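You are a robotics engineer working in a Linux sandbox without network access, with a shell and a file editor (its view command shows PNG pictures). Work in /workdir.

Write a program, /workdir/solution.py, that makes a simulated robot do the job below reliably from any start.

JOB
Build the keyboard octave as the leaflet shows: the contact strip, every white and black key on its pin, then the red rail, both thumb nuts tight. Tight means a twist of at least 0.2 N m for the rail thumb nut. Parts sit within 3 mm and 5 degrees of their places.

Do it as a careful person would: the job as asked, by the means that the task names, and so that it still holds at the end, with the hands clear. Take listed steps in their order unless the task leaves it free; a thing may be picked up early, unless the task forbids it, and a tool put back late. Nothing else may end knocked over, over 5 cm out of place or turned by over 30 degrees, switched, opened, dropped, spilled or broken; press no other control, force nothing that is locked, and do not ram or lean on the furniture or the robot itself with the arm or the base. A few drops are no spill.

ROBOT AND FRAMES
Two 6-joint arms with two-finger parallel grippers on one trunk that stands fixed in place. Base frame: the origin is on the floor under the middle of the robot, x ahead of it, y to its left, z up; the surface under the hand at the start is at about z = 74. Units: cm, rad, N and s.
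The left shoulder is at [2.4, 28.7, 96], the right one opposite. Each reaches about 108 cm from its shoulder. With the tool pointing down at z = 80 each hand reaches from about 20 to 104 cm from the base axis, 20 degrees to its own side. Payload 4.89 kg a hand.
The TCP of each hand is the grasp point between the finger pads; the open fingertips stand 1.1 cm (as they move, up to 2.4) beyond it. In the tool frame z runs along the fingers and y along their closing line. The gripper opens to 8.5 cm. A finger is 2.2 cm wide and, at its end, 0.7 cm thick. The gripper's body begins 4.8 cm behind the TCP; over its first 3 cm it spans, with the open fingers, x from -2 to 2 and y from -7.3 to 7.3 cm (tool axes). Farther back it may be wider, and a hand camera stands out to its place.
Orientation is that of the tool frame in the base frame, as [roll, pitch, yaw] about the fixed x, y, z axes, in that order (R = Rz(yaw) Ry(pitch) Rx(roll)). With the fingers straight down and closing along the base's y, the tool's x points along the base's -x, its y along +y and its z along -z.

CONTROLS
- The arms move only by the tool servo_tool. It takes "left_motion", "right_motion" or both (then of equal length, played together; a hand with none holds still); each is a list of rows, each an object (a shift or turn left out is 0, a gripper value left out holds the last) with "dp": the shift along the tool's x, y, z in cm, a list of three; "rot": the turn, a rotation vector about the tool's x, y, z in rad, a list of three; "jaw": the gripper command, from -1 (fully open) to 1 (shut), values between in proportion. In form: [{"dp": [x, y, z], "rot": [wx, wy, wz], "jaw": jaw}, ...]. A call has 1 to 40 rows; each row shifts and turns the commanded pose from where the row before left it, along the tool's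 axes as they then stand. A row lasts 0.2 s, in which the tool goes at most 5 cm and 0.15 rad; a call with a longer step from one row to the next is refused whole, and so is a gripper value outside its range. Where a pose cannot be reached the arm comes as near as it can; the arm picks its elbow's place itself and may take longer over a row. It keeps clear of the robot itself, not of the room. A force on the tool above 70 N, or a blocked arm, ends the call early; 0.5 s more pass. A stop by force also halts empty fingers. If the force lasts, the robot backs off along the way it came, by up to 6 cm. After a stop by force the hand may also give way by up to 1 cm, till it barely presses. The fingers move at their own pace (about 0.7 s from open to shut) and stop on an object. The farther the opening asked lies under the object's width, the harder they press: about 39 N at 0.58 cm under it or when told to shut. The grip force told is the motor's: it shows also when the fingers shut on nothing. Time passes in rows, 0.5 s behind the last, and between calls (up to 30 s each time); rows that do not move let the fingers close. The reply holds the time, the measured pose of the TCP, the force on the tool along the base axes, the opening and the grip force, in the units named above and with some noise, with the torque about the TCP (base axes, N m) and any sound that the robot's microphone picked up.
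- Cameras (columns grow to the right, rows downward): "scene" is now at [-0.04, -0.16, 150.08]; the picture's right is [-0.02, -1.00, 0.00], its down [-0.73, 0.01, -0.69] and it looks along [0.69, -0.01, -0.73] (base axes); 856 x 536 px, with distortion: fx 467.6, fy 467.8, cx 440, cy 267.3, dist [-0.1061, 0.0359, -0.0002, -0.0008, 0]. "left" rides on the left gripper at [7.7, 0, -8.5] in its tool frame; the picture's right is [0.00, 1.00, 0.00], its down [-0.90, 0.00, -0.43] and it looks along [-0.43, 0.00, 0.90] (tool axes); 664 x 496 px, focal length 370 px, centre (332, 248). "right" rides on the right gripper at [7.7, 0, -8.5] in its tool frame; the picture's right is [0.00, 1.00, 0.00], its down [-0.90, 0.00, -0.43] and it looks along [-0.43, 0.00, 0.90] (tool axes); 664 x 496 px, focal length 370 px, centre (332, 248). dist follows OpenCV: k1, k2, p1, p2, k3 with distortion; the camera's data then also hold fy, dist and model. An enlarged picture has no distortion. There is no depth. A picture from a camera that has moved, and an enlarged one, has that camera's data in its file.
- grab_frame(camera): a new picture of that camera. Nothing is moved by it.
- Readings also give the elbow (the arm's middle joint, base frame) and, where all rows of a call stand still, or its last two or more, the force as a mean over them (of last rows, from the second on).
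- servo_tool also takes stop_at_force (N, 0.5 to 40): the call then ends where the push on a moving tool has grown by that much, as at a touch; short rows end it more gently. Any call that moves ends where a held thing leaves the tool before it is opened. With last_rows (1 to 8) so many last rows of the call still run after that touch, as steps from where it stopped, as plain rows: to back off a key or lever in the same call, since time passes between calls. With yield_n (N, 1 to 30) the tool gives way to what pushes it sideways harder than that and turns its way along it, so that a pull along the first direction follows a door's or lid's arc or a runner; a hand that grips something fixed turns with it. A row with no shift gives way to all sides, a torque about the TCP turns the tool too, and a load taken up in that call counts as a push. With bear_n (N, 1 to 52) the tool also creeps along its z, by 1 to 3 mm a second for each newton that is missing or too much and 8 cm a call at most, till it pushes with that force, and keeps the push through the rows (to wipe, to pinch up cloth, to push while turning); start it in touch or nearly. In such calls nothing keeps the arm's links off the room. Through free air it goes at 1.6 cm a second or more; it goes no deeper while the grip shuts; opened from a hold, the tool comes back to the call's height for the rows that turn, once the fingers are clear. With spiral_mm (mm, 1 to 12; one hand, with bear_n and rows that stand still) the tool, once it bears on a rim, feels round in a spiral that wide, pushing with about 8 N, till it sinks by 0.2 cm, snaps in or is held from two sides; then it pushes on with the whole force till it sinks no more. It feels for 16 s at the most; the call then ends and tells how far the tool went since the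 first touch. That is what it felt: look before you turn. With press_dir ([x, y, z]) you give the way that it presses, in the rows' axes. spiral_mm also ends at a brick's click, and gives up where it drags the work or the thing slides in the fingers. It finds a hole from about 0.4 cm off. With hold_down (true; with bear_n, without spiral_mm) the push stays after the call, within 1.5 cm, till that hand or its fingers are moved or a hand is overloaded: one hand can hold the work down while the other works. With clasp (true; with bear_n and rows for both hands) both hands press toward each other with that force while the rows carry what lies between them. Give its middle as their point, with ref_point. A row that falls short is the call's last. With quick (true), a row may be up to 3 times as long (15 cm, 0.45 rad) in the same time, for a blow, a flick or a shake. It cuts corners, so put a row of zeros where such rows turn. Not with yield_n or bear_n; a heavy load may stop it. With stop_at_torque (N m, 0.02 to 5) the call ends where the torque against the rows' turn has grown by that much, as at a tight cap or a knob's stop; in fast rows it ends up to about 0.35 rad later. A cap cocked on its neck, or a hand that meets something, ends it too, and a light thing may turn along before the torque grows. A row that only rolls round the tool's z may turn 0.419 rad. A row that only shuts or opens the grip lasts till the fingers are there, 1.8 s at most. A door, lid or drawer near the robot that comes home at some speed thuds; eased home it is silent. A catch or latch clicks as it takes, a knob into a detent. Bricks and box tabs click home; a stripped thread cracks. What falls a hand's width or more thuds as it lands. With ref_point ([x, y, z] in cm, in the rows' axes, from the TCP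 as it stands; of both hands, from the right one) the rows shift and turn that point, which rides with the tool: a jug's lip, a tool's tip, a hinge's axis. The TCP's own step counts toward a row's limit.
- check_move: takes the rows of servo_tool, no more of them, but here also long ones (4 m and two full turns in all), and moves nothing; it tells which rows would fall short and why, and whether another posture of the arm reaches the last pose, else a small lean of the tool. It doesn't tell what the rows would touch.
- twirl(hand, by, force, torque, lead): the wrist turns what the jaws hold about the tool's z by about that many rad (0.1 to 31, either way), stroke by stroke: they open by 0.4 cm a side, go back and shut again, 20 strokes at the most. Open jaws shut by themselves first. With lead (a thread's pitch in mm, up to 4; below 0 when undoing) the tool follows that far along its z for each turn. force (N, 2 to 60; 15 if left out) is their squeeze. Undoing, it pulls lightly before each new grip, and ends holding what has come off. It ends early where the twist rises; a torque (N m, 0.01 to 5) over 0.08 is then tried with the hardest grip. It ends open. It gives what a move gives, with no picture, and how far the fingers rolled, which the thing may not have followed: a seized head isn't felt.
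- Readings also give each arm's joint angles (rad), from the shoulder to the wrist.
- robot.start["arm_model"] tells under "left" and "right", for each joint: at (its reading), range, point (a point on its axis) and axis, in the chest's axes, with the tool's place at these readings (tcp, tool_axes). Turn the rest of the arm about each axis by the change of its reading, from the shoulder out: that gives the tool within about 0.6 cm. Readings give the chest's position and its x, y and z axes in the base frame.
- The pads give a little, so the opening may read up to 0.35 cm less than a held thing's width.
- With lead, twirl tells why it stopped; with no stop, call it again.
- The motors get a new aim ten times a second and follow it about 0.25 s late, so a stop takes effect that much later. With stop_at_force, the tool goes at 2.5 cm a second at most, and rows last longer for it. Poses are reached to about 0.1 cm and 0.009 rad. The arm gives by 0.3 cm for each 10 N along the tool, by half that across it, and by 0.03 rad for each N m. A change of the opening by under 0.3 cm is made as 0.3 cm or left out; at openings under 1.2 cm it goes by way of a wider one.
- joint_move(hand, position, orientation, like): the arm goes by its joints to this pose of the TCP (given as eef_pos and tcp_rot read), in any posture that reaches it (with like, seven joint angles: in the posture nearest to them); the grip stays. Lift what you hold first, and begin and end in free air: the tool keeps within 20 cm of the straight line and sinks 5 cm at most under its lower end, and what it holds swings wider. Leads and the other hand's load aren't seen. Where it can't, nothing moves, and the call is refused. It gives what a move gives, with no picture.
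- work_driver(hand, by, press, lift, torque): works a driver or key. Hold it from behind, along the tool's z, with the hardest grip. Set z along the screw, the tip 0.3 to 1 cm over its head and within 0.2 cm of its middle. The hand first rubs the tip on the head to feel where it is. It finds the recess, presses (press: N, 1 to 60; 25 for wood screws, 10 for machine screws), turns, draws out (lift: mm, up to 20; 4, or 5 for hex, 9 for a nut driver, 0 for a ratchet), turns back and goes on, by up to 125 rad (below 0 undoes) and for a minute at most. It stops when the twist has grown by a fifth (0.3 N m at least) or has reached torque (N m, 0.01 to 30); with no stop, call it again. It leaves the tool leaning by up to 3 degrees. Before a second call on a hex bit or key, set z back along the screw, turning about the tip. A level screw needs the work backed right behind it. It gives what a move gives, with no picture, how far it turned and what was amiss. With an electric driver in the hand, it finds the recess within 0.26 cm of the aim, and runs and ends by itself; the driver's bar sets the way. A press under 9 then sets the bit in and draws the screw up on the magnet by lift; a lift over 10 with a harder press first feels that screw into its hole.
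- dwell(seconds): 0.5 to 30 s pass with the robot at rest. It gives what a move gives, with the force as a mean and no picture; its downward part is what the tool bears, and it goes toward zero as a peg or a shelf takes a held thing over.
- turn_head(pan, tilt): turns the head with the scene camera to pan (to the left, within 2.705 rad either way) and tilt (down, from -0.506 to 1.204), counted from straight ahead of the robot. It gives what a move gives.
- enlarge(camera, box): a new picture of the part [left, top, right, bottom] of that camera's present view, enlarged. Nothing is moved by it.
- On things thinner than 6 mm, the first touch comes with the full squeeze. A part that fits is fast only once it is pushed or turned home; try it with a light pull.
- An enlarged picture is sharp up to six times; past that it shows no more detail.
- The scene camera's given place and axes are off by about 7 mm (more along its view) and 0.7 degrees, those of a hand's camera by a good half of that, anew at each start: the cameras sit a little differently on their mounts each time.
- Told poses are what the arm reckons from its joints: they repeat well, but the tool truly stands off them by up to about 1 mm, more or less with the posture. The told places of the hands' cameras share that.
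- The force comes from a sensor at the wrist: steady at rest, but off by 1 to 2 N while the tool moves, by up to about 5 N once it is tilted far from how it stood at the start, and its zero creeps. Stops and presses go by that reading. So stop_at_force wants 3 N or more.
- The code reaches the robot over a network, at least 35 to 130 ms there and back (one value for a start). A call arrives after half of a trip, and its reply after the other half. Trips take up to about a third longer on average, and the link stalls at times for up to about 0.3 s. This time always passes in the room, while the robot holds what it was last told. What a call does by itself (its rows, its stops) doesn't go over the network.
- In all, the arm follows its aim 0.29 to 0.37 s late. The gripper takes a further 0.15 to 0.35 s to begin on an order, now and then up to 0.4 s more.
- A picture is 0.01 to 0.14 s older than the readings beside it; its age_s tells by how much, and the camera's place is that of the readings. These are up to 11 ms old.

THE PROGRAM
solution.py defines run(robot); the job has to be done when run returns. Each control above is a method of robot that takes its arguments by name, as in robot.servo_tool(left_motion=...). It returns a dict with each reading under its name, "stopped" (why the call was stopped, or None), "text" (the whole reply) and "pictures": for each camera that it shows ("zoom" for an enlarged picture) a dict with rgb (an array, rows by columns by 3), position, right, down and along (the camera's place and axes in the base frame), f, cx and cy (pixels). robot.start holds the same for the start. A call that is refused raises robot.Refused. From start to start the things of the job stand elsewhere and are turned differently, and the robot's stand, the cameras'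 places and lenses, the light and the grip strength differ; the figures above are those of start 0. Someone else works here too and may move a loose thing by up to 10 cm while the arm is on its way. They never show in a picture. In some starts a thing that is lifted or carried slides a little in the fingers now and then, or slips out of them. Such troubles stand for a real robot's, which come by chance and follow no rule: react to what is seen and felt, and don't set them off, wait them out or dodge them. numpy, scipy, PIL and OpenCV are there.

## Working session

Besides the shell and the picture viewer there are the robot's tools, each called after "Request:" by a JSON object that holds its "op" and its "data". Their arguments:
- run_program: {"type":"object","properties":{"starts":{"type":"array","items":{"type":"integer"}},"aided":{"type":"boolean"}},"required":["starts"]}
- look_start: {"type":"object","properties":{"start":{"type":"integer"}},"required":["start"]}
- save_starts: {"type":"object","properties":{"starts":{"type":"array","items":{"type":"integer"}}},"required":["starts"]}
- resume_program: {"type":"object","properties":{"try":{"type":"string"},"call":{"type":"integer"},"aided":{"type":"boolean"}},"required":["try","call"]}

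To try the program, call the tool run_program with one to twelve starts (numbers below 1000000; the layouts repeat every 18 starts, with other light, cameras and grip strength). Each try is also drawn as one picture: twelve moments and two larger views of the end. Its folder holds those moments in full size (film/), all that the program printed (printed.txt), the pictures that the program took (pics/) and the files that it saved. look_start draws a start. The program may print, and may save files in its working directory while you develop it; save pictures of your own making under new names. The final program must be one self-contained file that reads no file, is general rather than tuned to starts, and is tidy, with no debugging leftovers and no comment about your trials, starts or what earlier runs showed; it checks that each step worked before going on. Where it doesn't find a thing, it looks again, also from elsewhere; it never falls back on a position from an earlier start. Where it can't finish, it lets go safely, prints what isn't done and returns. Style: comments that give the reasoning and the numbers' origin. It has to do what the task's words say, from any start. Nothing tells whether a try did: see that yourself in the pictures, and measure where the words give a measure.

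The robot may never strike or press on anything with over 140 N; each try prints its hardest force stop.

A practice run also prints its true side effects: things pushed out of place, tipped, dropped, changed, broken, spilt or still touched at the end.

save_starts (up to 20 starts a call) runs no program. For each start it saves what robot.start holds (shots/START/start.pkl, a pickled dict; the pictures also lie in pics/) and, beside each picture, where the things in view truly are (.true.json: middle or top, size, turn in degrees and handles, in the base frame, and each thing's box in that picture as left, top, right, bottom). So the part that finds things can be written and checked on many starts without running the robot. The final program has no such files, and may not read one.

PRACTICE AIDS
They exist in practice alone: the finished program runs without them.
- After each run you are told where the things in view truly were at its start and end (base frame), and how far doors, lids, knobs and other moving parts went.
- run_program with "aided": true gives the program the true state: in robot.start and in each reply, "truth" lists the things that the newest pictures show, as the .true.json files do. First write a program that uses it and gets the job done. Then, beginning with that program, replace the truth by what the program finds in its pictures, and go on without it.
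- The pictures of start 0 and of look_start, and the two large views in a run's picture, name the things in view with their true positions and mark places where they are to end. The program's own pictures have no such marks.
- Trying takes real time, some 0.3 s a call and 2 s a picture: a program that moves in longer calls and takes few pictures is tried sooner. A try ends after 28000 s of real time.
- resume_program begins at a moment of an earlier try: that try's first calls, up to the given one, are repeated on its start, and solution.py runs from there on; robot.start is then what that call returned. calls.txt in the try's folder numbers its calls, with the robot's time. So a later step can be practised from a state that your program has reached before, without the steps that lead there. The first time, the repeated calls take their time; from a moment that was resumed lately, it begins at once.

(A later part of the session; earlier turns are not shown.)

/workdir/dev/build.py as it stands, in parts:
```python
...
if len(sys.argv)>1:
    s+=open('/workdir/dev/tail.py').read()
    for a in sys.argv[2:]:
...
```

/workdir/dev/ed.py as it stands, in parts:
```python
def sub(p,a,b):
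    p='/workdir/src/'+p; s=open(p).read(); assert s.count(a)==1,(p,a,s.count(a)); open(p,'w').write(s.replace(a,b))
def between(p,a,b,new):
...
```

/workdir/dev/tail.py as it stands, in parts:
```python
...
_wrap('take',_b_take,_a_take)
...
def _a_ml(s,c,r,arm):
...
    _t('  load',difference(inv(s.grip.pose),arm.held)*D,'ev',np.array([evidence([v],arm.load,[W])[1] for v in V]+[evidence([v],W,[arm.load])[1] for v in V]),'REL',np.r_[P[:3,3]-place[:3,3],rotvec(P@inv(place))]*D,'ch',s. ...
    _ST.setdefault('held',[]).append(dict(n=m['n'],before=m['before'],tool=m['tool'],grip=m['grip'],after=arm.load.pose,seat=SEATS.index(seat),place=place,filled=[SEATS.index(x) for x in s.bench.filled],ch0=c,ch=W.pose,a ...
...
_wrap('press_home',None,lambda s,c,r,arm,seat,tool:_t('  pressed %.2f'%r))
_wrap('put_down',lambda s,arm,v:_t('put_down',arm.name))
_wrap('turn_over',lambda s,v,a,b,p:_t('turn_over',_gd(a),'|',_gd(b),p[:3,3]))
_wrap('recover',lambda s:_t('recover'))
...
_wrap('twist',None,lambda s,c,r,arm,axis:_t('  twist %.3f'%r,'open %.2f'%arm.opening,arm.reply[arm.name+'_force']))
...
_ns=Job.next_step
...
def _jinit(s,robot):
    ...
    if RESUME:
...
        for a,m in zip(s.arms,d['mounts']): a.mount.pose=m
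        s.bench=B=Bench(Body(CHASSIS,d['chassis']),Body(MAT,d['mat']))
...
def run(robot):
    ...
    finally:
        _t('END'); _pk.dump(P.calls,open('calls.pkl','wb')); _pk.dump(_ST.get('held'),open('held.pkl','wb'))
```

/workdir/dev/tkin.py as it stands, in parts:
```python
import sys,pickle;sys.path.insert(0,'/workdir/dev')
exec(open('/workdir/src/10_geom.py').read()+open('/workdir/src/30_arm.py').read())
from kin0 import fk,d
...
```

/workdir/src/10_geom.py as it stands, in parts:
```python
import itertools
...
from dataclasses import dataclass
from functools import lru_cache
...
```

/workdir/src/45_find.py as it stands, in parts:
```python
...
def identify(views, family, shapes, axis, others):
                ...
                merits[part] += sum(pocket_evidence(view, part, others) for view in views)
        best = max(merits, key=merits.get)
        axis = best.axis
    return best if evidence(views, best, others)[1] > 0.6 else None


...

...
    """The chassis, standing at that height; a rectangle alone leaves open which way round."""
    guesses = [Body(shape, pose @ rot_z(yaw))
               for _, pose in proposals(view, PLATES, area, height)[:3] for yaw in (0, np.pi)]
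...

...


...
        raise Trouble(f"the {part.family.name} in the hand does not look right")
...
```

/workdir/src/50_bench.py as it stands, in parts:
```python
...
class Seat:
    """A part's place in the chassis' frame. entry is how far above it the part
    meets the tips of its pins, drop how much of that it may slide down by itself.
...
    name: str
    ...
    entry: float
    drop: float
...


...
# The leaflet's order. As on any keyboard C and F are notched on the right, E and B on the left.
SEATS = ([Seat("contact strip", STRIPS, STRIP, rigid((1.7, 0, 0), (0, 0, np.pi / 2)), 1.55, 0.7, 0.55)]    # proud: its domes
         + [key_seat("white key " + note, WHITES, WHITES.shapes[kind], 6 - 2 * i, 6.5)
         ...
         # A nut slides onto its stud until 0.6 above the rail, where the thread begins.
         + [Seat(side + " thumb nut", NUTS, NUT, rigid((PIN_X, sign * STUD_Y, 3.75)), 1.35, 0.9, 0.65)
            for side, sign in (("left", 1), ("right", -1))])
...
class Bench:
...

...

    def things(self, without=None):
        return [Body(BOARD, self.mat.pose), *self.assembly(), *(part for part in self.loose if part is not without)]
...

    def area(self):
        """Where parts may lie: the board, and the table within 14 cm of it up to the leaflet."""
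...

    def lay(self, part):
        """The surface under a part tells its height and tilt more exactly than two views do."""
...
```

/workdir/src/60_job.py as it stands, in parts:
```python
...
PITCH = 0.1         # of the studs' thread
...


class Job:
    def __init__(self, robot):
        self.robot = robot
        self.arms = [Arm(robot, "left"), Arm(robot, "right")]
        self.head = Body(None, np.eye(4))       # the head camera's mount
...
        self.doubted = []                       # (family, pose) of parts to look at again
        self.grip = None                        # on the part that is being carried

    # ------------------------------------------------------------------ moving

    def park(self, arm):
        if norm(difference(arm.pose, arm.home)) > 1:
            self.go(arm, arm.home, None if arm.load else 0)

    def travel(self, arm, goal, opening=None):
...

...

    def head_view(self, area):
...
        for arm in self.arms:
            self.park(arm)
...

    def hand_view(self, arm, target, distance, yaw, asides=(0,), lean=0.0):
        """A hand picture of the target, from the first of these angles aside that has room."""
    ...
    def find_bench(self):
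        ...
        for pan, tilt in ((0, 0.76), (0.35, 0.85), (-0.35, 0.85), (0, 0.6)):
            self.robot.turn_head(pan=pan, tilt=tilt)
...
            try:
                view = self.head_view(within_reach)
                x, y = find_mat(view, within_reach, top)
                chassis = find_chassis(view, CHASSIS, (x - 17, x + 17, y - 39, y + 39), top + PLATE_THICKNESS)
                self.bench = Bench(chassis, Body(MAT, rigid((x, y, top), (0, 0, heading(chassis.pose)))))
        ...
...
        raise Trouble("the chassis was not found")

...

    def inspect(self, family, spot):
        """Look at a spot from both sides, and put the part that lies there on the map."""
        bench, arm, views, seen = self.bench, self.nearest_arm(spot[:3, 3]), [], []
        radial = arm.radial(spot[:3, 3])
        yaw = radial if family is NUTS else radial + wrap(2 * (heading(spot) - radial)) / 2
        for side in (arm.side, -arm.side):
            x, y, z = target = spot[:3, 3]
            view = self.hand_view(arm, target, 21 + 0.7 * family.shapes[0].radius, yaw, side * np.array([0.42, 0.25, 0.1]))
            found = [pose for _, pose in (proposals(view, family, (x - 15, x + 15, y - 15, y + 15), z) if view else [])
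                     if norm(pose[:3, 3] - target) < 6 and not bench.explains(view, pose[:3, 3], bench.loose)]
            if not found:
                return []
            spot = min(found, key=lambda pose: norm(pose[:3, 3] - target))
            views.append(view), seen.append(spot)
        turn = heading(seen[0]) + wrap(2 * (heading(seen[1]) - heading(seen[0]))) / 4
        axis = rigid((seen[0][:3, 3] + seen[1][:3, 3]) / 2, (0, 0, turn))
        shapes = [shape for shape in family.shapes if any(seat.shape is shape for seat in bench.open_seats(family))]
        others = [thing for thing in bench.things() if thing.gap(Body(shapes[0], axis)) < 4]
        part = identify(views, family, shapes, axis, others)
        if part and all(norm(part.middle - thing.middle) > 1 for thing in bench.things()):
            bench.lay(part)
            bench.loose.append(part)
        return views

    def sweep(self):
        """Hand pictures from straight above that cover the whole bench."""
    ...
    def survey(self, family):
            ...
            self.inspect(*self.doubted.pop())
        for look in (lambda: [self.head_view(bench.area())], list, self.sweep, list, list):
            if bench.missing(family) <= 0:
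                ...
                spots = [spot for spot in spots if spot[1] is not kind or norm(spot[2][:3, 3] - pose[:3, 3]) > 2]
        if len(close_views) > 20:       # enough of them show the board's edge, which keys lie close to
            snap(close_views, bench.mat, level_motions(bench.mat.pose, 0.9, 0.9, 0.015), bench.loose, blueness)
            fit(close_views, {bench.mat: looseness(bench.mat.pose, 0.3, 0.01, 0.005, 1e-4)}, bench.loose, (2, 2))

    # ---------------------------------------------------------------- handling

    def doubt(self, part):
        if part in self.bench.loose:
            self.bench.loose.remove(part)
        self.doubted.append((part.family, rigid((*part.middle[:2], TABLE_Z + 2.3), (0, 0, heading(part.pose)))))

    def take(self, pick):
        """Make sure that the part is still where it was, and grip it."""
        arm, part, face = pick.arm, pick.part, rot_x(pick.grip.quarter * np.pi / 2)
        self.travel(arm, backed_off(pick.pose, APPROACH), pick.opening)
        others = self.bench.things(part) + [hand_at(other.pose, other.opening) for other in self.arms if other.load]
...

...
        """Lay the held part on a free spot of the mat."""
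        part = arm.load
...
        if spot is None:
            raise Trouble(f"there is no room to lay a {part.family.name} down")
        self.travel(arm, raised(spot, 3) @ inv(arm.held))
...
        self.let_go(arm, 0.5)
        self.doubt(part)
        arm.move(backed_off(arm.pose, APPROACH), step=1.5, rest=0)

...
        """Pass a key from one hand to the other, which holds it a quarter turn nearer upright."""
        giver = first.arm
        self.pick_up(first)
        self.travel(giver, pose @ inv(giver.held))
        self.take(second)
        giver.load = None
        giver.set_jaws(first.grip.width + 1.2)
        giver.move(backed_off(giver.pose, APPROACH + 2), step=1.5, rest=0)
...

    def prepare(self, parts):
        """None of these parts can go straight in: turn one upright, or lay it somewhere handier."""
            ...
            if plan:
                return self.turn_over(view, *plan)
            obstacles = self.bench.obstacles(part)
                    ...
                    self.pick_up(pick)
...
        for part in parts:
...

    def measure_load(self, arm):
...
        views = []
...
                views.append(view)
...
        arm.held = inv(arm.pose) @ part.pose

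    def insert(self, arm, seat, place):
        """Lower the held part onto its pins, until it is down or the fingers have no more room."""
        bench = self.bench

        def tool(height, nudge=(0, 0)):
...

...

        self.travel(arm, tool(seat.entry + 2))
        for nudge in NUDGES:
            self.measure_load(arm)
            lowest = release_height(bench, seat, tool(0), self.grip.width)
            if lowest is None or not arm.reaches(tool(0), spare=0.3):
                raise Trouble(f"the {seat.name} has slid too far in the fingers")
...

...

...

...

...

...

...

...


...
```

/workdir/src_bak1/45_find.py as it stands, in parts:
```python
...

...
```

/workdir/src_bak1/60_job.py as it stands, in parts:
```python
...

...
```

```bash
cd /workdir; cp -r src src_bak1; cat > dev/tmp.py <<'E'
exec(open('/workdir/dev/ed.py').read())
J='60_job.py'
between(J,'# Where to try next when','\n\n\nclass Job','''# Where to aim in turn when a part lands on its pins; a hole finds its pin from about 0.12 off.
NUDGES = ((0, 0), (0, 0), (0, 0.07), (0, -0.07), (0.13, 0), (-0.13, 0))''')
sub(J,'''        self.bench = self.overview = None
''','''        self.scene = None                       # the head's whole view, for aiming enlargements
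        self.bench = None
''')
between(J,'    def head_view(self, area):','    def hand_view(','''    def zoom(self, points):
        """An enlarged head picture that takes in the points."""
        pixels = self.scene.project(points)
        middle, half = (pixels.max(0) + pixels.min(0)) / 2, np.maximum(np.ptp(pixels, axis=0), self.scene.size / 6) / 2
        corners = np.clip([middle - half, middle + half], 0, self.scene.size)
        reply = self.robot.enlarge(camera="scene", box=[int(n) for n in corners.flat])
        return View(reply["pictures"]["zoom"], self.head, [hand_at(arm.pose, arm.opening) for arm in self.arms])

    def head_view(self, area):
        """A head picture of an area of the table, with both hands out of the way."""
        for arm in self.arms:
            self.park(arm)
        return self.zoom(box(area[:2], area[2:], (TABLE_Z, TABLE_Z + 6)))

''')
sub(J,'''            self.robot.turn_head(pan=pan, tilt=tilt)
''','''            self.robot.turn_head(pan=pan, tilt=tilt)
            self.scene = View(self.robot.grab_frame(camera="scene")["pictures"]["scene"], self.head)
''')
sub(J,"chassis = find_chassis(view, (x - 17","chassis = find_chassis(view, CHASSIS, (x - 17")
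sub(J,'''        raise Trouble("the chassis was not found")
''','''        self.bench = None
        raise Trouble("the chassis was not found")

    def follow_chassis(self, view):
        """The chassis stands loose on the mat. Find it anew if a head view no longer shows it in its place."""
        chassis, work = self.bench.chassis, self.bench.work()
        fit([view], {work: looseness(work.pose, 0.3, 0.2, 0.005, 1e-4)}, reaches=(3, 2))
        if evidence([view], work)[1] < 0.6:
            chassis.pose = find_chassis(view, work.shape, self.bench.area(), chassis.pose[2, 3]).pose
''')
between(J,'    def put_down(self, arm):','    def prepare(','''    def put_down(self, arm, overview):
        """Lay the held part on a free spot of the mat."""
        part = arm.load
        spot = put_down_plan(self.bench, overview, self.arms, arm, part, self.grip)
        if spot is None:
            raise Trouble(f"there is no room to lay a {part.family.name} down")
        self.travel(arm, raised(spot, 3) @ inv(arm.held))
        arm.feel(raised(spot, -0.5) @ inv(arm.held), force=4, step=0.2)
        self.let_go(arm, 0.5)
        self.doubt(part)
        arm.move(backed_off(arm.pose, APPROACH), step=1.5, rest=0)

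    def turn_over(self, overview, first, second, pose):
        """Pass a key from one hand to the other, which holds it a quarter turn nearer upright."""
        giver = first.arm
        self.pick_up(first)
        self.travel(giver, pose @ inv(giver.held))
        self.take(second)
        giver.load = None
        giver.set_jaws(first.grip.width + 1.2)
        giver.move(backed_off(giver.pose, APPROACH + 2), step=1.5, rest=0)
        self.put_down(second.arm, overview)

''')
sub(J,"self.turn_over(*plan)","self.turn_over(view, *plan)")
sub(J,"return self.put_down(pick.arm)","return self.put_down(pick.arm, view)")
between(J,'    def measure_load(self, arm):','    def twist(','''    def measure_load(self, arm):
        """See how the held part stands to the chassis. The hand's camera looks down on it and the
        head's from the front; both are trued up on the chassis first, so that their errors cancel."""
        chassis, work, part = self.bench.chassis, self.bench.work(), arm.load
        close, front = arm.look(), self.zoom(carry(chassis.pose, box((-8, 8), (-12, 12), (0, 8))))
        seen = apparent(close, work, [part])
        if seen is None:
            raise Trouble("the chassis is not where it was")
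        chassis.pose = work.pose = rigid((*seen[:2, 3], chassis.pose[2, 3]), (0, 0, heading(seen)))
        views = []
        for view, seen in ((close, seen), (front, apparent(front, work, [part]))):
            if seen is not None:
                view.mount = Body(None, inv(view.told) @ work.pose @ inv(seen) @ view.pose)
                views.append(view)
        part.pose = find_in_fingers(views, part, arm.pose, self.grip, [work])
        arm.held = inv(arm.pose) @ part.pose

    def insert(self, arm, seat, place):
        """Lower the held part onto its pins, until it is down or the fingers have no more room."""
        bench = self.bench

        def tool(height, nudge=(0, 0)):
            return bench.chassis.pose @ rigid((*nudge, height)) @ place @ inv(arm.held)

        def height():
            """Of the underside's highest corner; a part that lands on a pin may tip in the fingers."""
            return carry(inv(bench.chassis.pose @ place) @ arm.load.pose, seat.shape.corners * (1, 1, 0))[:, 2].max()

        self.travel(arm, tool(seat.entry + 2))
        for nudge in NUDGES:
            self.measure_load(arm)
            lowest = release_height(bench, seat, tool(0), self.grip.width)
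            if lowest is None or not arm.reaches(tool(0), spare=0.3):
                raise Trouble(f"the {seat.name} has slid too far in the fingers")
            # The rows of the second call start from a new reading, which takes out the joints' slack.
            arm.move(tool(seat.entry + 0.4, nudge), step=1)
            stopped = arm.feel(tool(lowest, nudge), force=7, step=0.13)
            if stopped and lowest + 0.3 < height() < seat.entry - 0.4:
                # It is on its pins but binds. The stop has let the hand give way, so go on from there.
                arm.feel(raised(arm.pose, lowest - height()), force=9, step=0.13)
            self.measure_load(arm)
            if height() < seat.drop + 0.25:
                return tool(0)
            arm.move(raised(arm.pose, seat.entry + 0.8 - min(height(), seat.entry)), step=1)
        raise Trouble(f"the {seat.name} does not go onto its pins")

    def press_home(self, arm, seat, tool):
        """Push on the part's top with shut fingers; how far above its place they come to rest."""
        arm.move(raised(tool, seat.family.depth + 2), step=1.5, rest=0)
        arm.set_jaws(0)
        touched = arm.feel(raised(tool, seat.family.depth - 0.6), force=5, step=0.2)
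        height = hand_at(arm.pose, 0).gap(self.bench.in_seat(seat))
        arm.move(raised(arm.pose, 3), step=1.5, rest=0)
        return height if touched and height > -0.3 else np.inf

''')
sub(J,"if twist > TIGHT - 0.05 and self.press_home(arm, seat, arm.pose):","if twist > TIGHT - 0.05 and self.press_home(arm, seat, arm.pose) < 0.3:")
between(J,'        if not parts:\n','        plan = next(','''        if not parts:
            raise Trouble(f"no {family.name} is to be seen")
        surplus = [part for part in parts if sum(other.shape is part.shape for other in parts)
                   > sum(seat.shape is part.shape for seat in bench.open_seats(family))]
        for part in surplus:
            self.doubt(part)
        if surplus:
            raise Trouble(f"one {family.name} has been taken for another kind")
''')
between(J,'        if family is NUTS:\n            arm.move(raised','    def next_step(','''        if self.press_home(arm, seat, tool) > seat.proud + 0.25:
            self.doubt(pick.part)
            raise Trouble(f"the {seat.name} did not go down")
        bench.filled.append(seat)

    def draw_back(self):
        """Lift both hands off the work, after noting what they no longer hold."""
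        for arm in self.arms:
            arm.note(self.robot.dwell(seconds=0.5))
            if arm.load and arm.opening < self.grip.width - 0.5:
                self.doubt(arm.load)
                arm.load = None
            if not arm.load and 0.5 < arm.opening < FULL_OPEN - 1:
                arm.set_jaws(arm.opening + 0.6)
            if arm.pose[2, 3] < TABLE_Z + 13:
                arm.play(arm.route([raised(arm.pose, 3)], 1, 0.1))

    def recover(self):
        """Get both hands empty, and make sure of the chassis."""
        self.draw_back()
        if self.bench:
            view = self.head_view(self.bench.area())
            self.follow_chassis(view)
            for arm in self.arms:
                if arm.load:
                    self.put_down(arm, view)

''')
between(J,'    def build(self):',None,'''    def build(self):
        """Work through the leaflet. Give up after seven steps in a row that add nothing."""
        fruitless, shaken = 0, False
        while fruitless < 7:
            left = self.undone()
            try:
                if shaken:
                    self.recover()
                shaken, step = False, self.next_step()
                if step is None:
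                    return
                step()
            except Trouble as trouble:
                print("Setback:", trouble)
                shaken = True
            fruitless = fruitless + 1 if self.undone() == left else 0

    def undone(self):
        filled, tight = (self.bench.filled, self.bench.tight) if self.bench else ((), ())
        return ([seat.name for seat in SEATS if seat not in filled]
                + ["tightening the " + seat.name for seat in SEATS if seat.family is NUTS and seat not in tight])

    def leave(self):
        """End with the hands empty and clear. What cannot be laid on the mat is set down where it is."""
        with suppress(Trouble):
            if self.undone():
                self.recover()
        for arm in self.arms:
            with suppress(Trouble):
                if arm.load:
                    arm.feel(raised(arm.pose, TABLE_Z - arm.pose[2, 3]), force=4, step=0.4)
                    self.let_go(arm, 0.5)
                    arm.move(raised(arm.pose, 5))
                self.park(arm)


def run(robot):
    job = Job(robot)
    try:
        job.build()
    finally:
        job.leave()
        print("Not done: " + ", ".join(job.undone()) if job.undone() else "The octave is built and both nuts are tight.")
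''')
sub('10_geom.py','import itertools\n','import itertools\nfrom contextlib import suppress\n')

F='45_find.py'
sub(F,'def find_chassis(view, area, height):','def find_chassis(view, shape, area, height):')
sub(F,'[Body(CHASSIS, pose @ rot_z(yaw))','[Body(shape, pose @ rot_z(yaw))')
open('/workdir/src/'+F,'a').write('''

def apparent(view, work, others):
    """Where one view shows the chassis, its own errors and all; None if not near its place."""
    seen = Body(work.shape, work.pose)
    snap([view], seen, level_motions(seen.pose, 0.6, 0.6, 0.02), others)
    fit([view], {seen: (0.3, 0.3, 0.3, 0.003, 0.003, 0.01)}, others, (4, 3, 2, 2, 1.5))
    return seen.pose if evidence([view], seen, others)[1] > 0.6 else None


def find_in_fingers(views, part, tool, grip, others):
    """The pose of a held part. The pads keep it square, but it may slide or tip between them."""
    slip = difference(tool, part.pose @ grip.pose) * (1, 0, 1, 0, 1, 0)
    kept, slid = (Body(part.shape, shifted(tool, slip) @ inv(grip.pose)) for _ in range(2))
    x, y, z = grip.pose[:3, :3].T       # the tool's axes in the part's
    wide = box(np.linspace(-1.5, 1.5, 21), np.linspace(-1.2, 1.2, 17), np.linspace(-0.3, 0.3, 25))
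    near = box(np.linspace(-0.3, 0.3, 7), np.linspace(-0.2, 0.2, 9), np.linspace(-0.3, 0.3, 7))
    snap(views, slid, np.c_[wide[:, :2] @ [x, z], wide[:, 2:] * y], others)
    for guess in (kept, slid):
        snap(views, guess, np.c_[near @ [x, y, z], 0 * near], others)
        fit(views, {guess: np.r_[0.3, 0.3, 0.3, np.where(abs(y) > 0.7, 0.02, 0.005)]}, others, (4, 3, 2, 2, 1.5))
    best = slid if evidence(views, slid, others)[0] > 1.05 * evidence(views, kept, others)[0] + 10 else kept
    if evidence(views, best, others)[1] < 0.5:
        raise Trouble(f"the {part.family.name} in the hand does not look right")
    return best.pose
''')
B='50_bench.py'
sub(B,'''    meets the tips of its pins, drop how much of that it may slide down by itself."""''','''    meets the tips of its pins, drop how much of that it may slide down by itself.
    proud is how far above its seated shape a finger then meets it."""''')
sub(B,"    drop: float\n","    drop: float\n    proud: float = 0.0\n")
sub(B,"1.55, 0.7)]","1.55, 0.7, 0.55)]    # proud: its domes")
sub(B,"1.35, 0.9)","1.35, 0.9, 0.65)")
sub(B,'''    def things(self''','''    def work(self):
        return Body(built_shape(tuple(self.filled)), self.chassis.pose)

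    def things(self''')
E
python dev/tmp.py && python - <<'E'
import re
p='/workdir/dev/tail.py'; s=open(p).read()
a=s.index('def _a_ml('); b=s.index("_wrap('insert'")
s=s[:a]+'''_fif=find_in_fingers
def find_in_fingers(views,part,tool,grip,others):
    _ST['ml']=dict(views=views,before=part.pose,tool=tool,grip=grip.pose,n=_ST['n']); return _fif(views,part,tool,grip,others)
def _a_ml(s,c,r,arm):
    m=_ST.pop('ml'); V=m['views']; W=s.bench.work(); seat,place=_ST['seat']; P=inv(s.bench.chassis.pose)@arm.load.pose; D=[1,1,1,57,57,57]
    _t('  load',difference(inv(s.grip.pose),arm.held)*D,'ev',np.array([evidence([v],arm.load,[W])[1] for v in V]+[evidence([v],W,[arm.load])[1] for v in V]),'REL',np.r_[P[:3,3]-place[:3,3],rotvec(P@inv(place))]*D,'ch',s.bench.chassis.pose[:2,3],'%.1f'%np.degrees(heading(W.pose)),'open %.2f'%arm.opening,_near(arm.load)[-32:])
    _ST.setdefault('held',[]).append(dict(n=m['n'],before=m['before'],tool=m['tool'],grip=m['grip'],after=arm.load.pose,seat=SEATS.index(seat),place=place,filled=[SEATS.index(x) for x in s.bench.filled],ch0=c,ch=W.pose,arm=arm.name))
_wrap('measure_load',lambda s,arm:s.bench.chassis.pose,_a_ml)
'''+s[b:]
s=s.replace("_wrap('insert',lambda s,arm,seat,place:_t('insert',seat.name,place[:3,3]))","_wrap('insert',lambda s,arm,seat,place:(_t('insert',seat.name,place[:3,3]),_ST.update(seat=(seat,place))))")
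s=s.replace("_t('  pressed',r,'height %.2f'%hand_at(raised(arm.pose,-3),0).gap(s.bench.in_seat(seat)))","_t('  pressed %.2f'%r)")
s=s.replace("_wrap('put_down',lambda s,arm:","_wrap('put_down',lambda s,arm,v:").replace("_wrap('turn_over',lambda s,a,b,p:","_wrap('turn_over',lambda s,v,a,b,p:")
s=s.replace("; _draw(s.overview,[s.bench.chassis,s.bench.mat],'bench',scale=1)","")
s=s.replace("    for p in new: _draw(r[1],[p],'insp')\n","").replace("; _draw(_ST['view'],[pick.part],'take')","")
s=s.replace("_pk.dump(P.calls,open('calls.pkl','wb'))","_pk.dump(P.calls,open('calls.pkl','wb')); _pk.dump(_ST.get('held'),open('held.pkl','wb'))")
s=s.replace("        s.head.pose=d['head']\n","        s.head.pose=d['head']; s.scene=View(robot.grab_frame(camera='scene')['pictures']['scene'],s.head)\n")
s=s.replace("_wrap('go')","_wrap('go'); _wrap('follow_chassis',None,lambda s,c,r,v:_t('  chassis',s.bench.chassis.pose[:2,3]))")
open(p,'w').write(s)
E
python dev/build.py dev; sed -n 1,60p dev/t_plan.py; sed -n 1,40p dev/t_c3.py
```

```text
1697 lines
exec(open('/workdir/dev/lib.py').read()); exec(open('/workdir/dev/worlds.py').read())
for s in eval(sys.argv[1]):
    B=world(s); arms=[Arm(FakeRobot(s),n) for n in ('left','right')]; V=Blue(); V.B=B; T0=time.time()
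    print('== layout',s,B.chassis.pose[:2,3])
    for fam in STEPS:
        for it in range(14):
            if not B.open_seats(fam): break
            parts=sorted((p for p in B.loose if p.family is fam),key=lambda p:norm(p.middle-B.chassis.middle)); t0=time.time()
            plan=next(filter(None,(direct_plan(B,arms,p) for p in parts)),None)
            if plan:
                pick,seat,place=plan; h=release_height(B,seat,B.chassis.pose@place@pick.grip.pose,pick.grip.width)
                B.loose.remove(pick.part); B.filled.append(seat)
                if pick.grip.cost>.9 or pick.slant or pick.play<.5 or time.time()-t0>3: print('  ',seat.name,pick.part.middle.round(0)[:2],gdesc(pick),'drop%.1f'%h,'%.0fs'%(time.time()-t0))
                if fam is NUTS:
                    a,g,st,en,tu=stroke_plan(B,arms,seat); 
                    if tu<.2 or st-en<5: print('   strokes',a.name,round(np.arcsin(g.pose[0,2]),2),round(st-en,1))
                continue
            done=False
            for part in parts:
                plan=part.quarter and handover_plan(B,V,arms,part)
                if plan:
                    a,b,pose=plan; spot=put_down_plan(B,V,arms,b.arm,part,b.grip)
                    print('   HANDOVER',part.middle.round(0)[:2],gdesc(a),'|',gdesc(b),pose[:2,3].round(0),None if spot is None else (spot[:2,3].round(0),round(heading(spot),1)),'%.0fs'%(time.time()-t0))
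                    if spot is not None: part.pose=spot; done=True
                    break
                ob=B.obstacles(part)
                for pick in itertools.islice((k for k in picks(arms,part,.6) if k.clear_of(ob)),20):
                    spot=put_down_plan(B,V,arms,pick.arm,part,pick.grip)
                    if spot is not None:
                        print('   RESTAGE',part.middle.round(0)[:2],round(heading(part.pose),1),gdesc(pick),spot[:2,3].round(0),round(heading(spot),1),'%.0fs'%(time.time()-t0)); part.pose=spot; done=True; break
                if done: break
            if not done:
                print('   STUCK',fam.name,[(p.middle.round(1),round(heading(p.pose),2),p.quarter) for p in parts],'%.0fs'%(time.time()-t0))
                for p in parts: B.loose.remove(p)
                B.filled+=B.open_seats(fam)
    print('   total %.0fs'%(time.time()-T0),flush=True)
exec(open('/workdir/dev/lib.py').read())
rng=np.random.default_rng(int(sys.argv[1])); h=sys.argv[2]
sets=[]
R=Run('013_start0'); m=Body(None,np.eye(4)); sets.append((0,[R.view(n,m) for n in ((7,9,11,13) if h=='left' else (16,18,20,22))],np.array([81,-1,75.65])))
def gen():
    yield sets[0]
    for s in logs():
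        L=load(s); m=Body(None,np.eye(4)); yield s,[mkview(e,m) for e in L if e['tag']=='calib' and e['hand']==h],chassis_true(L)
for s,V,C in gen():
    a=rng.uniform(0,6.28); ch=Body(CHASSIS,rigid(C+[1.8*np.cos(a),1.8*np.sin(a),0],(0,0,rng.normal()*.012))); t=time.time()
    try: calibrate(V,ch)
    except Trouble: print('FAIL',end=' ')
    print(s,h[0],len(V),difference(rigid(C),ch.pose)[:3].round(2),(difference(np.eye(4),V[0].mount.pose)*[1,1,1,57,57,57]).round(2),np.round([evidence([v],ch)[1] for v in V],2),round(time.time()-t,1),flush=True)
```

```bash
cd /workdir; cat > dev/tmp.py <<'E'
exec(open('/workdir/dev/ed.py').read())
J='60_job.py'
between(J,'    def inspect(self, family, spot):','    def sweep(','''    def inspect(self, family, spot):
        """Look at a spot from both sides, and put the part that lies there on the map."""
        bench, arm, views, seen = self.bench, self.nearest_arm(spot[:3, 3]), [], []
        radial = arm.radial(spot[:3, 3])
        yaw = radial if family is NUTS else radial + wrap(2 * (heading(spot) - radial)) / 2
        for side in (arm.side, -arm.side):
            x, y, z = target = spot[:3, 3]
            view = self.hand_view(arm, target, 21 + 0.7 * family.shapes[0].radius, yaw, side * np.array([0.42, 0.25, 0.1]))
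            found = [pose for _, pose in (proposals(view, family, (x - 15, x + 15, y - 15, y + 15), z) if view else [])
                     if norm(pose[:3, 3] - target) < 6 and not bench.explains(view, pose[:3, 3], bench.known(family))]
            if view and bench.is_over_chassis(target):
                found = found or [spot]     # among its like, a key does not stand out by colour
            if not found:
                return []
            spot = min(found, key=lambda pose: norm(pose[:3, 3] - target))
            views.append(view), seen.append(spot)
        turn = heading(seen[0]) + wrap(2 * (heading(seen[1]) - heading(seen[0]))) / 4
        axis = rigid((seen[0][:3, 3] + seen[1][:3, 3]) / 2, (0, 0, turn))
        shapes = [shape for shape in family.shapes if any(seat.shape is shape for seat in bench.open_seats(family))]
        part = identify(views, family, shapes, axis, [thing for thing in bench.things() if thing.gap(Body(shapes[0], axis)) < 4])
        if part:
            bench.add(part)
        return views

''')
between(J,'        for look in (lambda','        if len(close_views)','''        for stage, look in enumerate((lambda: [self.head_view(bench.area())], list, self.sweep, list, list, list)):
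            if bench.missing(family) <= 0:
                break
            for view, kind in itertools.product(look(), STEPS):
                if bench.missing(kind) > 0:
                    spots += [(answer, kind, pose, view)
                              for answer, pose in proposals(view, kind, bench.area(), TABLE_Z + 2.3)]
            # The plate mirrors things, so the chassis is the last place to search.
            chosen, ruled_out = [], bench.assembly() if stage < 4 else []
            for _, kind, pose, view in sorted(spots, key=lambda spot: -spot[0]):
                rivals = [other[:3, 3] for same, other in chosen if same is kind]
                if (len(rivals) < bench.missing(kind) and all(norm(pose[:3, 3] - other) > 2 for other in rivals)
                        and not bench.explains(view, pose[:3, 3], ruled_out + bench.known(kind))):
                    chosen.append((kind, pose))
            for kind, pose in sorted(chosen, key=lambda spot: spot[1][1, 3]):
                close_views += self.inspect(kind, pose)
                spots = [spot for spot in spots if spot[1] is not kind or norm(spot[2][:3, 3] - pose[:3, 3]) > 2]
''')
between(J,'    def doubt(self, part):','    def take(','''    def doubt(self, part):
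        """Take a part off the map, and note where it should have come to lie."""
        bench, (x, y, z) = self.bench, part.middle
        if part in bench.loose:
            bench.loose.remove(part)
        z = TABLE_Z + 2.3 if not bench.is_over_chassis(part.middle) else min(z, bench.chassis.pose[2, 3] + 3.5)
        self.doubted.append((part.family, rigid((x, y, z), (0, 0, heading(part.pose)))))

''')
sub(J,'''        if bench.missing(family) > 0:
            self.survey(family)
''','''        if bench.missing(family) > 0:
            return self.survey(family)
''')
sub(J,'''        if not parts:
            raise Trouble(f"no {family.name} is to be seen")
''','')
sub(J,'''bench.loose, (2, 2))
''','''bench.loose, (2, 2))
        if bench.missing(family) > 0:
            raise Trouble(f"a {family.name} is nowhere to be seen")
''')
sub(J,"while fruitless < 7:","while fruitless < 12:")
sub(J,"Give up after seven steps","Give up after twelve steps")
B='50_bench.py'
sub(B,'''    def area(self):''','''    def known(self, family):
        """What a newly seen part of the family cannot be."""
        return self.loose + [self.in_seat(seat) for seat in self.filled if seat.family is family]

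    def is_over_chassis(self, point):
        return (abs(carry(inv(self.chassis.pose), point)[:2]) < CHASSIS.corners.max(0)[:2]).all()

    def area(self):''')
sub(B,'''    def lay(self, part):''','''    def add(self, part):
        """Put a part on the map, or into the seat that it is found to sit in."""
        for seat in self.open_seats(part.family):
            offsets = carry(part.pose, part.shape.corners)[:, None] - carry(self.in_seat(seat).pose, seat.shape.corners)
            if seat.shape is part.shape and norm(offsets, axis=2).min(1).max() < 0.3:
                return self.filled.append(seat)
        if not self.is_over_chassis(part.middle):
            self.lay(part)
        self.loose.append(part)

    def lay(self, part):''')
F='45_find.py'
sub(F,'''        best = max(merits, key=merits.get)
        axis = best.axis
    return best if evidence(views, best, others)[1] > 0.6 else None''','''            if any(other.shape in family.shapes and norm(other.middle - part.middle) < 0.8 for other in others):
                merits[part] = -np.inf      # it has settled on a part that is known already
        best = max(merits, key=merits.get)
        axis = best.axis
    return best if merits[best] > 0 and evidence(views, best, others)[1] > 0.6 else None''')
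E
python dev/tmp.py; export OMP_NUM_THREADS=1; (python dev/t_plan.py "range(0,18,2)" > /tmp/p0.txt 2>&1 &  python dev/t_plan.py "range(1,18,2)" > /tmp/p1.txt 2>&1; wait); cat /tmp/p0.txt /tmp/p1.txt | grep -v "total" | cut -c1-170
```

```text
== layout 0 [81. -1.]
   black key C sharp [ 94. -42.] r x-0.0 z2.15 lean0.00 fl0 sl0.12 pl0.60 w0.92 drop0.2 0s
   left thumb nut [ 69. -36.] r x0.0 z0.50 lean0.30 fl0 sl0.00 pl0.60 w2.52 drop0.0 0s
== layout 2 [81.  4.]
   RESTAGE [ 90. -39.] -2.0 r x0.0 z1.45 lean0.00 fl0 sl0.00 pl0.60 w2.90 [ 69. -11.] 0.0 5s
   HANDOVER [ 69. -12.] l x-1.6 z1.45 lean0.00 fl0 sl0.00 pl0.60 w2.90 | r x4.0 z1.05 lean0.00 fl0 sl0.00 pl0.60 w1.10 [ 69. -12.] (array([ 69., -12.]), np.float64(0.0)) 
   left thumb nut [ 69. -30.] l x0.0 z0.50 lean0.30 fl0 sl0.00 pl0.60 w2.52 drop0.0 0s
== layout 4 [81. -1.]
   black key A sharp [ 95. -11.] r x-0.0 z2.15 lean0.00 fl0 sl0.12 pl0.60 w0.92 drop0.0 0s
   black key F sharp [ 98. -29.] r x-0.1 z2.31 lean0.15 fl0 sl-0.12 pl0.60 w0.92 drop0.2 0s
   left thumb nut [ 69. -36.] r x0.0 z0.50 lean0.30 fl0 sl0.00 pl0.60 w2.52 drop0.0 0s
== layout 6 [81. -6.]
   white key B [67. 35.] l x0.9 z1.35 lean0.15 fl0 sl0.00 pl0.60 w1.66 drop0.1 0s
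   RESTAGE [ 97. -32.] -2.7 r x0.3 z2.46 lean-0.30 fl1 sl0.00 pl0.60 w0.92 [69. 10.] 0.0 1s
   rail [91. 20.] l x-0.0 z0.46 lean0.30 fl0 sl0.00 pl0.60 w2.20 drop0.5 0s
== layout 8 [86. -6.]
   contact strip [90. 20.] l x0.0 z0.22 lean0.30 fl0 sl0.00 pl0.60 w2.00 drop0.2 0s
   black key A sharp [ 98. -15.] r x-0.9 z2.77 lean0.60 fl0 sl0.12 pl0.60 w0.92 drop0.0 0s
   black key C sharp [ 98. -49.] r x-0.3 z2.45 lean0.30 fl0 sl0.00 pl0.60 w0.92 drop0.3 0s
   rail [96. 20.] l x-0.4 z0.86 lean0.75 fl0 sl0.00 pl0.60 w2.20 drop0.0 1s
   left thumb nut [ 74. -40.] r x0.0 z0.50 lean0.30 fl0 sl0.00 pl0.60 w2.52 drop0.0 0s
   strokes left 0.3 2.2
== layout 10 [86. -1.]
   black key A sharp [101. -14.] r x-0.3 z2.45 lean0.30 fl0 sl0.12 pl0.60 w0.92 drop0.0 0s
   rail [96. 24.] l x-0.2 z0.73 lean0.60 fl0 sl0.00 pl0.60 w2.20 drop0.0 1s
   strokes right 0.15 2.6
   left thumb nut [ 74. -36.] r x0.0 z0.57 lean0.45 fl0 sl0.00 pl0.60 w2.52 drop0.0 0s
   strokes left 0.15 2.4
== layout 12 [81. -1.]
   HANDOVER [59. 15.] l x1.0 z0.90 lean0.00 fl0 sl0.00 pl0.60 w1.80 | r x-5.0 z1.05 lean0.00 fl0 sl0.00 pl0.60 w2.23 [ 71. -15.] (array([ 71., -15.]), np.float64(0.0)) 5s
   left thumb nut [ 69. -36.] r x0.0 z0.50 lean0.30 fl0 sl0.00 pl0.60 w2.52 drop0.0 0s
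== layout 14 [86. -1.]
   RESTAGE [103. -30.] 2.7 r x0.6 z2.60 lean-0.45 fl0 sl0.00 pl0.60 w0.92 [ 74. -17.] 0.0 5s
   STUCK black key [(array([103.1,  -9.2,  74.6]), np.float64(1.43), 1)] 4s
   rail [96. 24.] l x-0.2 z0.73 lean0.60 fl0 sl0.00 pl0.60 w2.20 drop0.0 1s
   strokes right 0.15 2.6
   left thumb nut [ 74. -36.] r x0.0 z0.57 lean0.45 fl0 sl0.00 pl0.60 w2.52 drop0.0 0s
   strokes left 0.15 2.4
== layout 16 [81.  9.]
   black key F sharp [ 68. -33.] r x-1.6 z2.15 lean0.00 fl0 sl-0.12 pl0.60 w0.92 drop0.2 1s
   RESTAGE [ 97. -22.] 2.8 r x0.3 z2.46 lean-0.30 fl1 sl0.00 pl0.60 w0.92 [69. -7.] 0.0 1s
   RESTAGE [ 92. -32.] 2.6 r x0.1 z2.30 lean-0.15 fl0 sl0.00 pl0.60 w0.92 [69. -7.] 0.0 1s
== layout 1 [81. 14.]
   HANDOVER [58.  5.] l x1.0 z0.90 lean0.00 fl0 sl0.00 pl0.60 w1.80 | r x-5.0 z1.05 lean0.00 fl0 sl0.00 pl0.60 w2.23 [71. -8.] (array([71., -8.]), np.float64(0.0)) 2s
   black key D sharp [ 77. -28.] r x-1.9 z2.45 lean0.30 fl0 sl0.00 pl0.60 w0.92 drop0.0 1s
   RESTAGE [92. -4.] -2.4 r x0.1 z2.30 lean-0.15 fl0 sl0.00 pl0.60 w0.92 [69. -2.] 0.0 1s
== layout 3 [81.  4.]
   RESTAGE [ 98. -23.] -1.7 r x-1.1 z3.37 lean0.00 fl0 sl0.00 pl0.60 w7.30 [ 69. -13.] 0.0 2s
   HANDOVER [ 69. -12.] r x-1.6 z1.45 lean0.00 fl0 sl0.00 pl0.60 w2.90 | l x4.0 z1.05 lean0.00 fl0 sl0.00 pl0.60 w1.10 [ 69. -12.] (array([ 69., -12.]), np.float64(0.0)) 
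   HANDOVER [ 88. -41.] r x-1.6 z1.45 lean0.00 fl0 sl0.00 pl0.60 w2.90 | l x4.0 z1.05 lean0.00 fl0 sl0.00 pl0.60 w1.10 [ 69. -12.] (array([ 69., -12.]), np.float64(0.0)) 
   left thumb nut [ 69. -30.] l x0.0 z0.50 lean0.30 fl0 sl0.00 pl0.60 w2.52 drop0.0 0s
== layout 5 [86.  9.]
   black key A sharp [ 94. -18.] r x-0.1 z2.31 lean0.15 fl0 sl0.12 pl0.60 w0.92 drop0.0 1s
   RESTAGE [98. -9.] -3.1 r x0.3 z2.46 lean-0.30 fl1 sl0.00 pl0.60 w0.92 [74. -7.] 0.0 3s
   RESTAGE [104. -21.] -1.4 r x-0.0 z2.15 lean0.00 fl0 sl-0.36 pl0.60 w0.92 [74. -7.] 0.0 2s
   RESTAGE [ 87. -32.] 3.0 r x0.0 z2.15 lean-0.00 fl1 sl0.00 pl0.60 w0.92 [74. -7.] 0.0 1s
   rail [96. 34.] l x-0.0 z0.46 lean0.30 fl0 sl0.00 pl0.60 w2.20 drop0.5 0s
   right thumb nut [ 81. -26.] r x0.0 z0.50 lean0.30 fl0 sl0.00 pl0.60 w2.52 drop0.0 0s
   strokes right 0.3 1.8
   left thumb nut [ 74. -26.] l x0.0 z0.50 lean0.30 fl0 sl0.00 pl0.60 w2.52 drop0.0 0s
== layout 7 [81. -1.]
   HANDOVER [58. -1.] r x1.0 z0.90 lean0.00 fl0 sl0.00 pl0.60 w1.80 | l x-5.0 z1.05 lean0.00 fl0 sl0.00 pl0.60 w2.23 [ 71. -15.] (array([ 71., -15.]), np.float64(0.0)) 4s
   black key A sharp [ 92. -34.] r x-0.0 z2.15 lean0.00 fl0 sl0.00 pl0.60 w0.92 drop0.0 3s
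   black key G sharp [ 90. -40.] r x-0.0 z2.15 lean0.00 fl0 sl0.00 pl0.60 w0.92 drop0.2 3s
   RESTAGE [98. -9.] -1.7 r x0.3 z2.46 lean-0.30 fl0 sl-0.12 pl0.60 w0.92 [ 69. -17.] 0.0 3s
   RESTAGE [ 86. -20.] 3.1 r x0.0 z2.15 lean-0.00 fl1 sl0.00 pl0.60 w0.92 [69. 15.] 0.0 2s
   RESTAGE [ 90. -28.] 3.1 r x0.0 z2.15 lean-0.00 fl1 sl0.00 pl0.60 w0.92 [69. 15.] 0.0 1s
   left thumb nut [ 69. -36.] r x0.0 z0.50 lean0.30 fl0 sl0.00 pl0.60 w2.52 drop0.0 0s
== layout 9 [81.  9.]
   RESTAGE [ 87. -33.] -3.1 r x1.0 z1.05 lean-0.00 fl1 sl0.00 pl0.60 w1.09 [ 71. -11.] 0.0 1s
   strokes right 0.15 3.0
== layout 11 [81.  4.]
   RESTAGE [ 98. -34.] 0.8 r x1.0 z1.45 lean0.15 fl0 sl0.00 pl0.60 w2.90 [ 69. -11.] 0.0 2s
   HANDOVER [ 69. -12.] l x-1.6 z1.45 lean0.00 fl0 sl0.00 pl0.60 w2.90 | r x4.0 z1.05 lean0.00 fl0 sl0.00 pl0.60 w1.10 [ 69. -12.] (array([ 69., -12.]), np.float64(0.0)) 
   left thumb nut [ 69. -30.] l x0.0 z0.50 lean0.30 fl0 sl0.00 pl0.60 w2.52 drop0.0 0s
== layout 13 [81.  9.]
   black key A sharp [94. -7.] l x-2.2 z2.62 lean0.45 fl0 sl-0.12 pl0.60 w0.92 drop0.0 0s
   black key C sharp [ 91. -35.] r x-0.3 z2.45 lean0.30 fl0 sl0.00 pl0.60 w0.92 drop0.3 0s
== layout 15 [81.  9.]
   RESTAGE [97. 38.] -1.4 l x0.9 z1.35 lean0.30 fl0 sl-0.48 pl0.60 w1.66 [71. -5.] 0.0 1s
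   black key F sharp [ 97. -28.] r x-0.1 z2.31 lean0.15 fl0 sl0.12 pl0.60 w0.92 drop0.2 0s
   RESTAGE [98. -5.] -1.6 r x-1.1 z3.53 lean-0.00 fl0 sl0.00 pl0.60 w7.26 [69. -8.] 0.0 4s
   HANDOVER [69. -7.] r x-1.6 z1.45 lean0.00 fl0 sl0.00 pl0.60 w2.90 | l x4.0 z1.05 lean0.00 fl0 sl0.00 pl0.60 w1.10 [69. -7.] (array([69., -7.]), np.float64(0.0)) 25s
== layout 17 [86.  9.]
   black key D sharp [88. -7.] l x-1.5 z2.31 lean-0.15 fl0 sl-0.12 pl0.60 w0.92 drop0.0 0s
   black key A sharp [98. -3.] r x-0.6 z2.63 lean0.45 fl0 sl0.12 pl0.60 w0.92 drop0.0 0s
   black key F sharp [ 93. -24.] r x-0.3 z2.45 lean0.30 fl0 sl-0.12 pl0.60 w0.92 drop0.3 0s
   black key C sharp [ 98. -29.] r x-0.6 z2.63 lean0.45 fl0 sl-0.12 pl0.60 w0.92 drop0.3 0s
   rail [96. 34.] l x-0.0 z0.46 lean0.30 fl0 sl0.00 pl0.60 w2.20 drop0.5 0s
   right thumb nut [ 81. -26.] r x0.0 z0.50 lean0.30 fl0 sl0.00 pl0.60 w2.52 drop0.0 0s
   strokes right 0.3 1.8
   left thumb nut [ 74. -26.] l x0.0 z0.50 lean0.30 fl0 sl0.00 pl0.60 w2.52 drop0.0 0s
```

```bash
cd /workdir; grep -n -A2 "^BLACK_KEY" src_old/20_shapes.py; cat dev/worlds.py | head -40; grep -h "took" runs/014_start[05]/trace.txt | grep -i black | cut -c1-150 | head -8
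```

```text
109:BLACK_KEY = Shape([box((-5.05, 5.05), (-0.55, 0.55), (0, 1.8)),
110-                   np.r_[box((-5.05, 2.5), (-0.55, 0.55), [1.8]), box((-4.61, 2.5), (-0.47, 0.47), [2.9])]],
111-                  through_hole(4.06, 1.8, 0.2))
# true start worlds of the 18 layouts (headings of keys on their sides from the pictures)
import json
def world(s):
    T=json.load(open(glob.glob(f'/workdir/shots/{s}/pics/*scene*.true.json')[0]))['things']
    st=[t for t in T if 'strip' in t['name']][0]['centre']; C=np.array([st[0]-4,st[1]-25.5,75.65])
    B=Bench(Body(CHASSIS,rigid(C)),Body(MAT,rigid(C+[-2,0,-.6])))
    SH={'right':(WHITES,RIGHT_NOTCHED),'twice':(WHITES,TWICE_NOTCHED),'left':(WHITES,LEFT_NOTCHED),'loose':(BLACKS,BLACK_KEY),'contact':(STRIPS,STRIP),'red':(RAILS,RAIL),'rail':(NUTS,NUT)}
    SIDE={(2,0):(-114,90,0),(11,0):(48,90,0),(1,0):(-102,90,-3),(7,0):(70,-90,-3),(12,0):(-79,90,0),(14,0):(82,90,0),(15,0):(-89,-90,0),(3,0):(-97,-90,0),(3,1):(-106,-90,0)}
    for t in T:
        k=t['name'].split()[0]
        if k not in SH: continue
        f,sh=SH[k]; c=np.array(t['centre']); h=t['yaw']+(0 if f in (STRIPS,RAILS) else 90); roll=0; pitch=0
        if t['tilt']==90:
            key=(s,int(s==3 and c[1]<-30))
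            if key in SIDE: h,roll,pitch=SIDE[key]
            else: print('side?',s,t); h,roll=t['yaw'],90
        elif t['tilt']==30: h,roll,pitch=-83,-30,-4
        elif t['tilt']>0:
            d=np.array([np.cos(np.radians(h)),np.sin(np.radians(h))]); m=C[:2]-[2,0]
            out=lambda p:(abs(p-m)-[17,39]).max()
            pitch=t['tilt']*(1 if out(c[:2]+4*d)<out(c[:2]-4*d) else -1)
        if f is STRIPS: c=c-[0,0,.25]
        p=Part(sh,rigid(c,(0,0,np.radians(h)))@rot_y(-np.radians(pitch))@rot_x(np.radians(roll))@rigid(-sh.middle),f)
        B.lay(p); B.loose.append(p)
    return B
class FakeRobot:
    def __init__(s,n): s.start=pickle.load(open(f'/workdir/shots/{n}/start.pkl','rb'))
class Blue:
    def project(s,p): return p
    def colours(s,p):
        q=carry(inv(s.B.mat.pose),p); bad=(abs(q[...,:2])>[16.6,38.6]).any(-1)|((q[...,0]>3)&(q[...,1]>14))
        return bad[...,None]*np.array([0,1,2.])
def gdesc(pick):
    g=pick.grip.pose; t=carry(g,[0,0,tip_reach(pick.grip.width)])
    return '%s x%.1f z%.2f lean%.2f fl%d sl%.2f pl%.2f w%.2f'%(pick.arm.name[0],t[0],t[2],np.arcsin(g[0,2]),g[0,0]>0,pick.slant,pick.play,pick.grip.width)
[267 499]   took: refit [ 0.08 -0.06 -0.   -0.03  0.03 -0.31] open 1.08 off [ 0.05 -0.04 -0.09  0.06  0.26  0.19] true loose black  [90.1, -20.1, 76.6
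[283 529]   took: refit [ 0.06 -0.07 -0.   -0.    0.08 -0.22] open 1.08 off [-0.05  0.04  0.04  0.32 -0.19 -0.1 ] true loose black  [59.7, -27.7, 75.5
[299 558]   took: refit [-0.07 -0.02 -0.   -0.01  0.09 -0.1 ] open 1.08 off [-0.05 -0.02  0.01  0.08 -0.09 -0.29] true loose black  [96.2, -35.0, 76.6
[315 588]   took: refit [-0.03 -0.11 -0.    0.    0.02 -0.45] open 1.08 off [ 0.02 -0.04 -0.02 -0.02  0.26 -0.2 ] true loose black  [79.2, -44.3, 75.5
[351 638]   took: refit [-0.16  0.06 -0.   -0.14  0.05 -0.23] open 1.08 off [ 0.01 -0.    0.03  0.14 -0.09 -0.14] true loose black  [94.5, -42.5, 76.2
[223 418]   took: refit [-0.01 -0.06 -0.   -0.11  0.09 -0.68] open 1.09 off [-0.01  0.02 -0.02 -0.04  0.52  0.24] true loose black  [93.5, -18.2, 76.6
[278 488]   took: refit [ 0.2  -0.17 -0.   -0.04  0.07 -0.15] open 1.09 off [-0.   -0.07  0.01  0.28 -0.07 -0.11] true loose black  [78.0, -7.3, 76.6]
[334 558]   took: refit [ 0.21 -0.17 -0.   -0.01  0.08 -0.19] open 1.09 off [ 0.04 -0.02  0.03  0.19 -0.13 -0.07] true loose black  [77.9, -6.9, 76.6]
```

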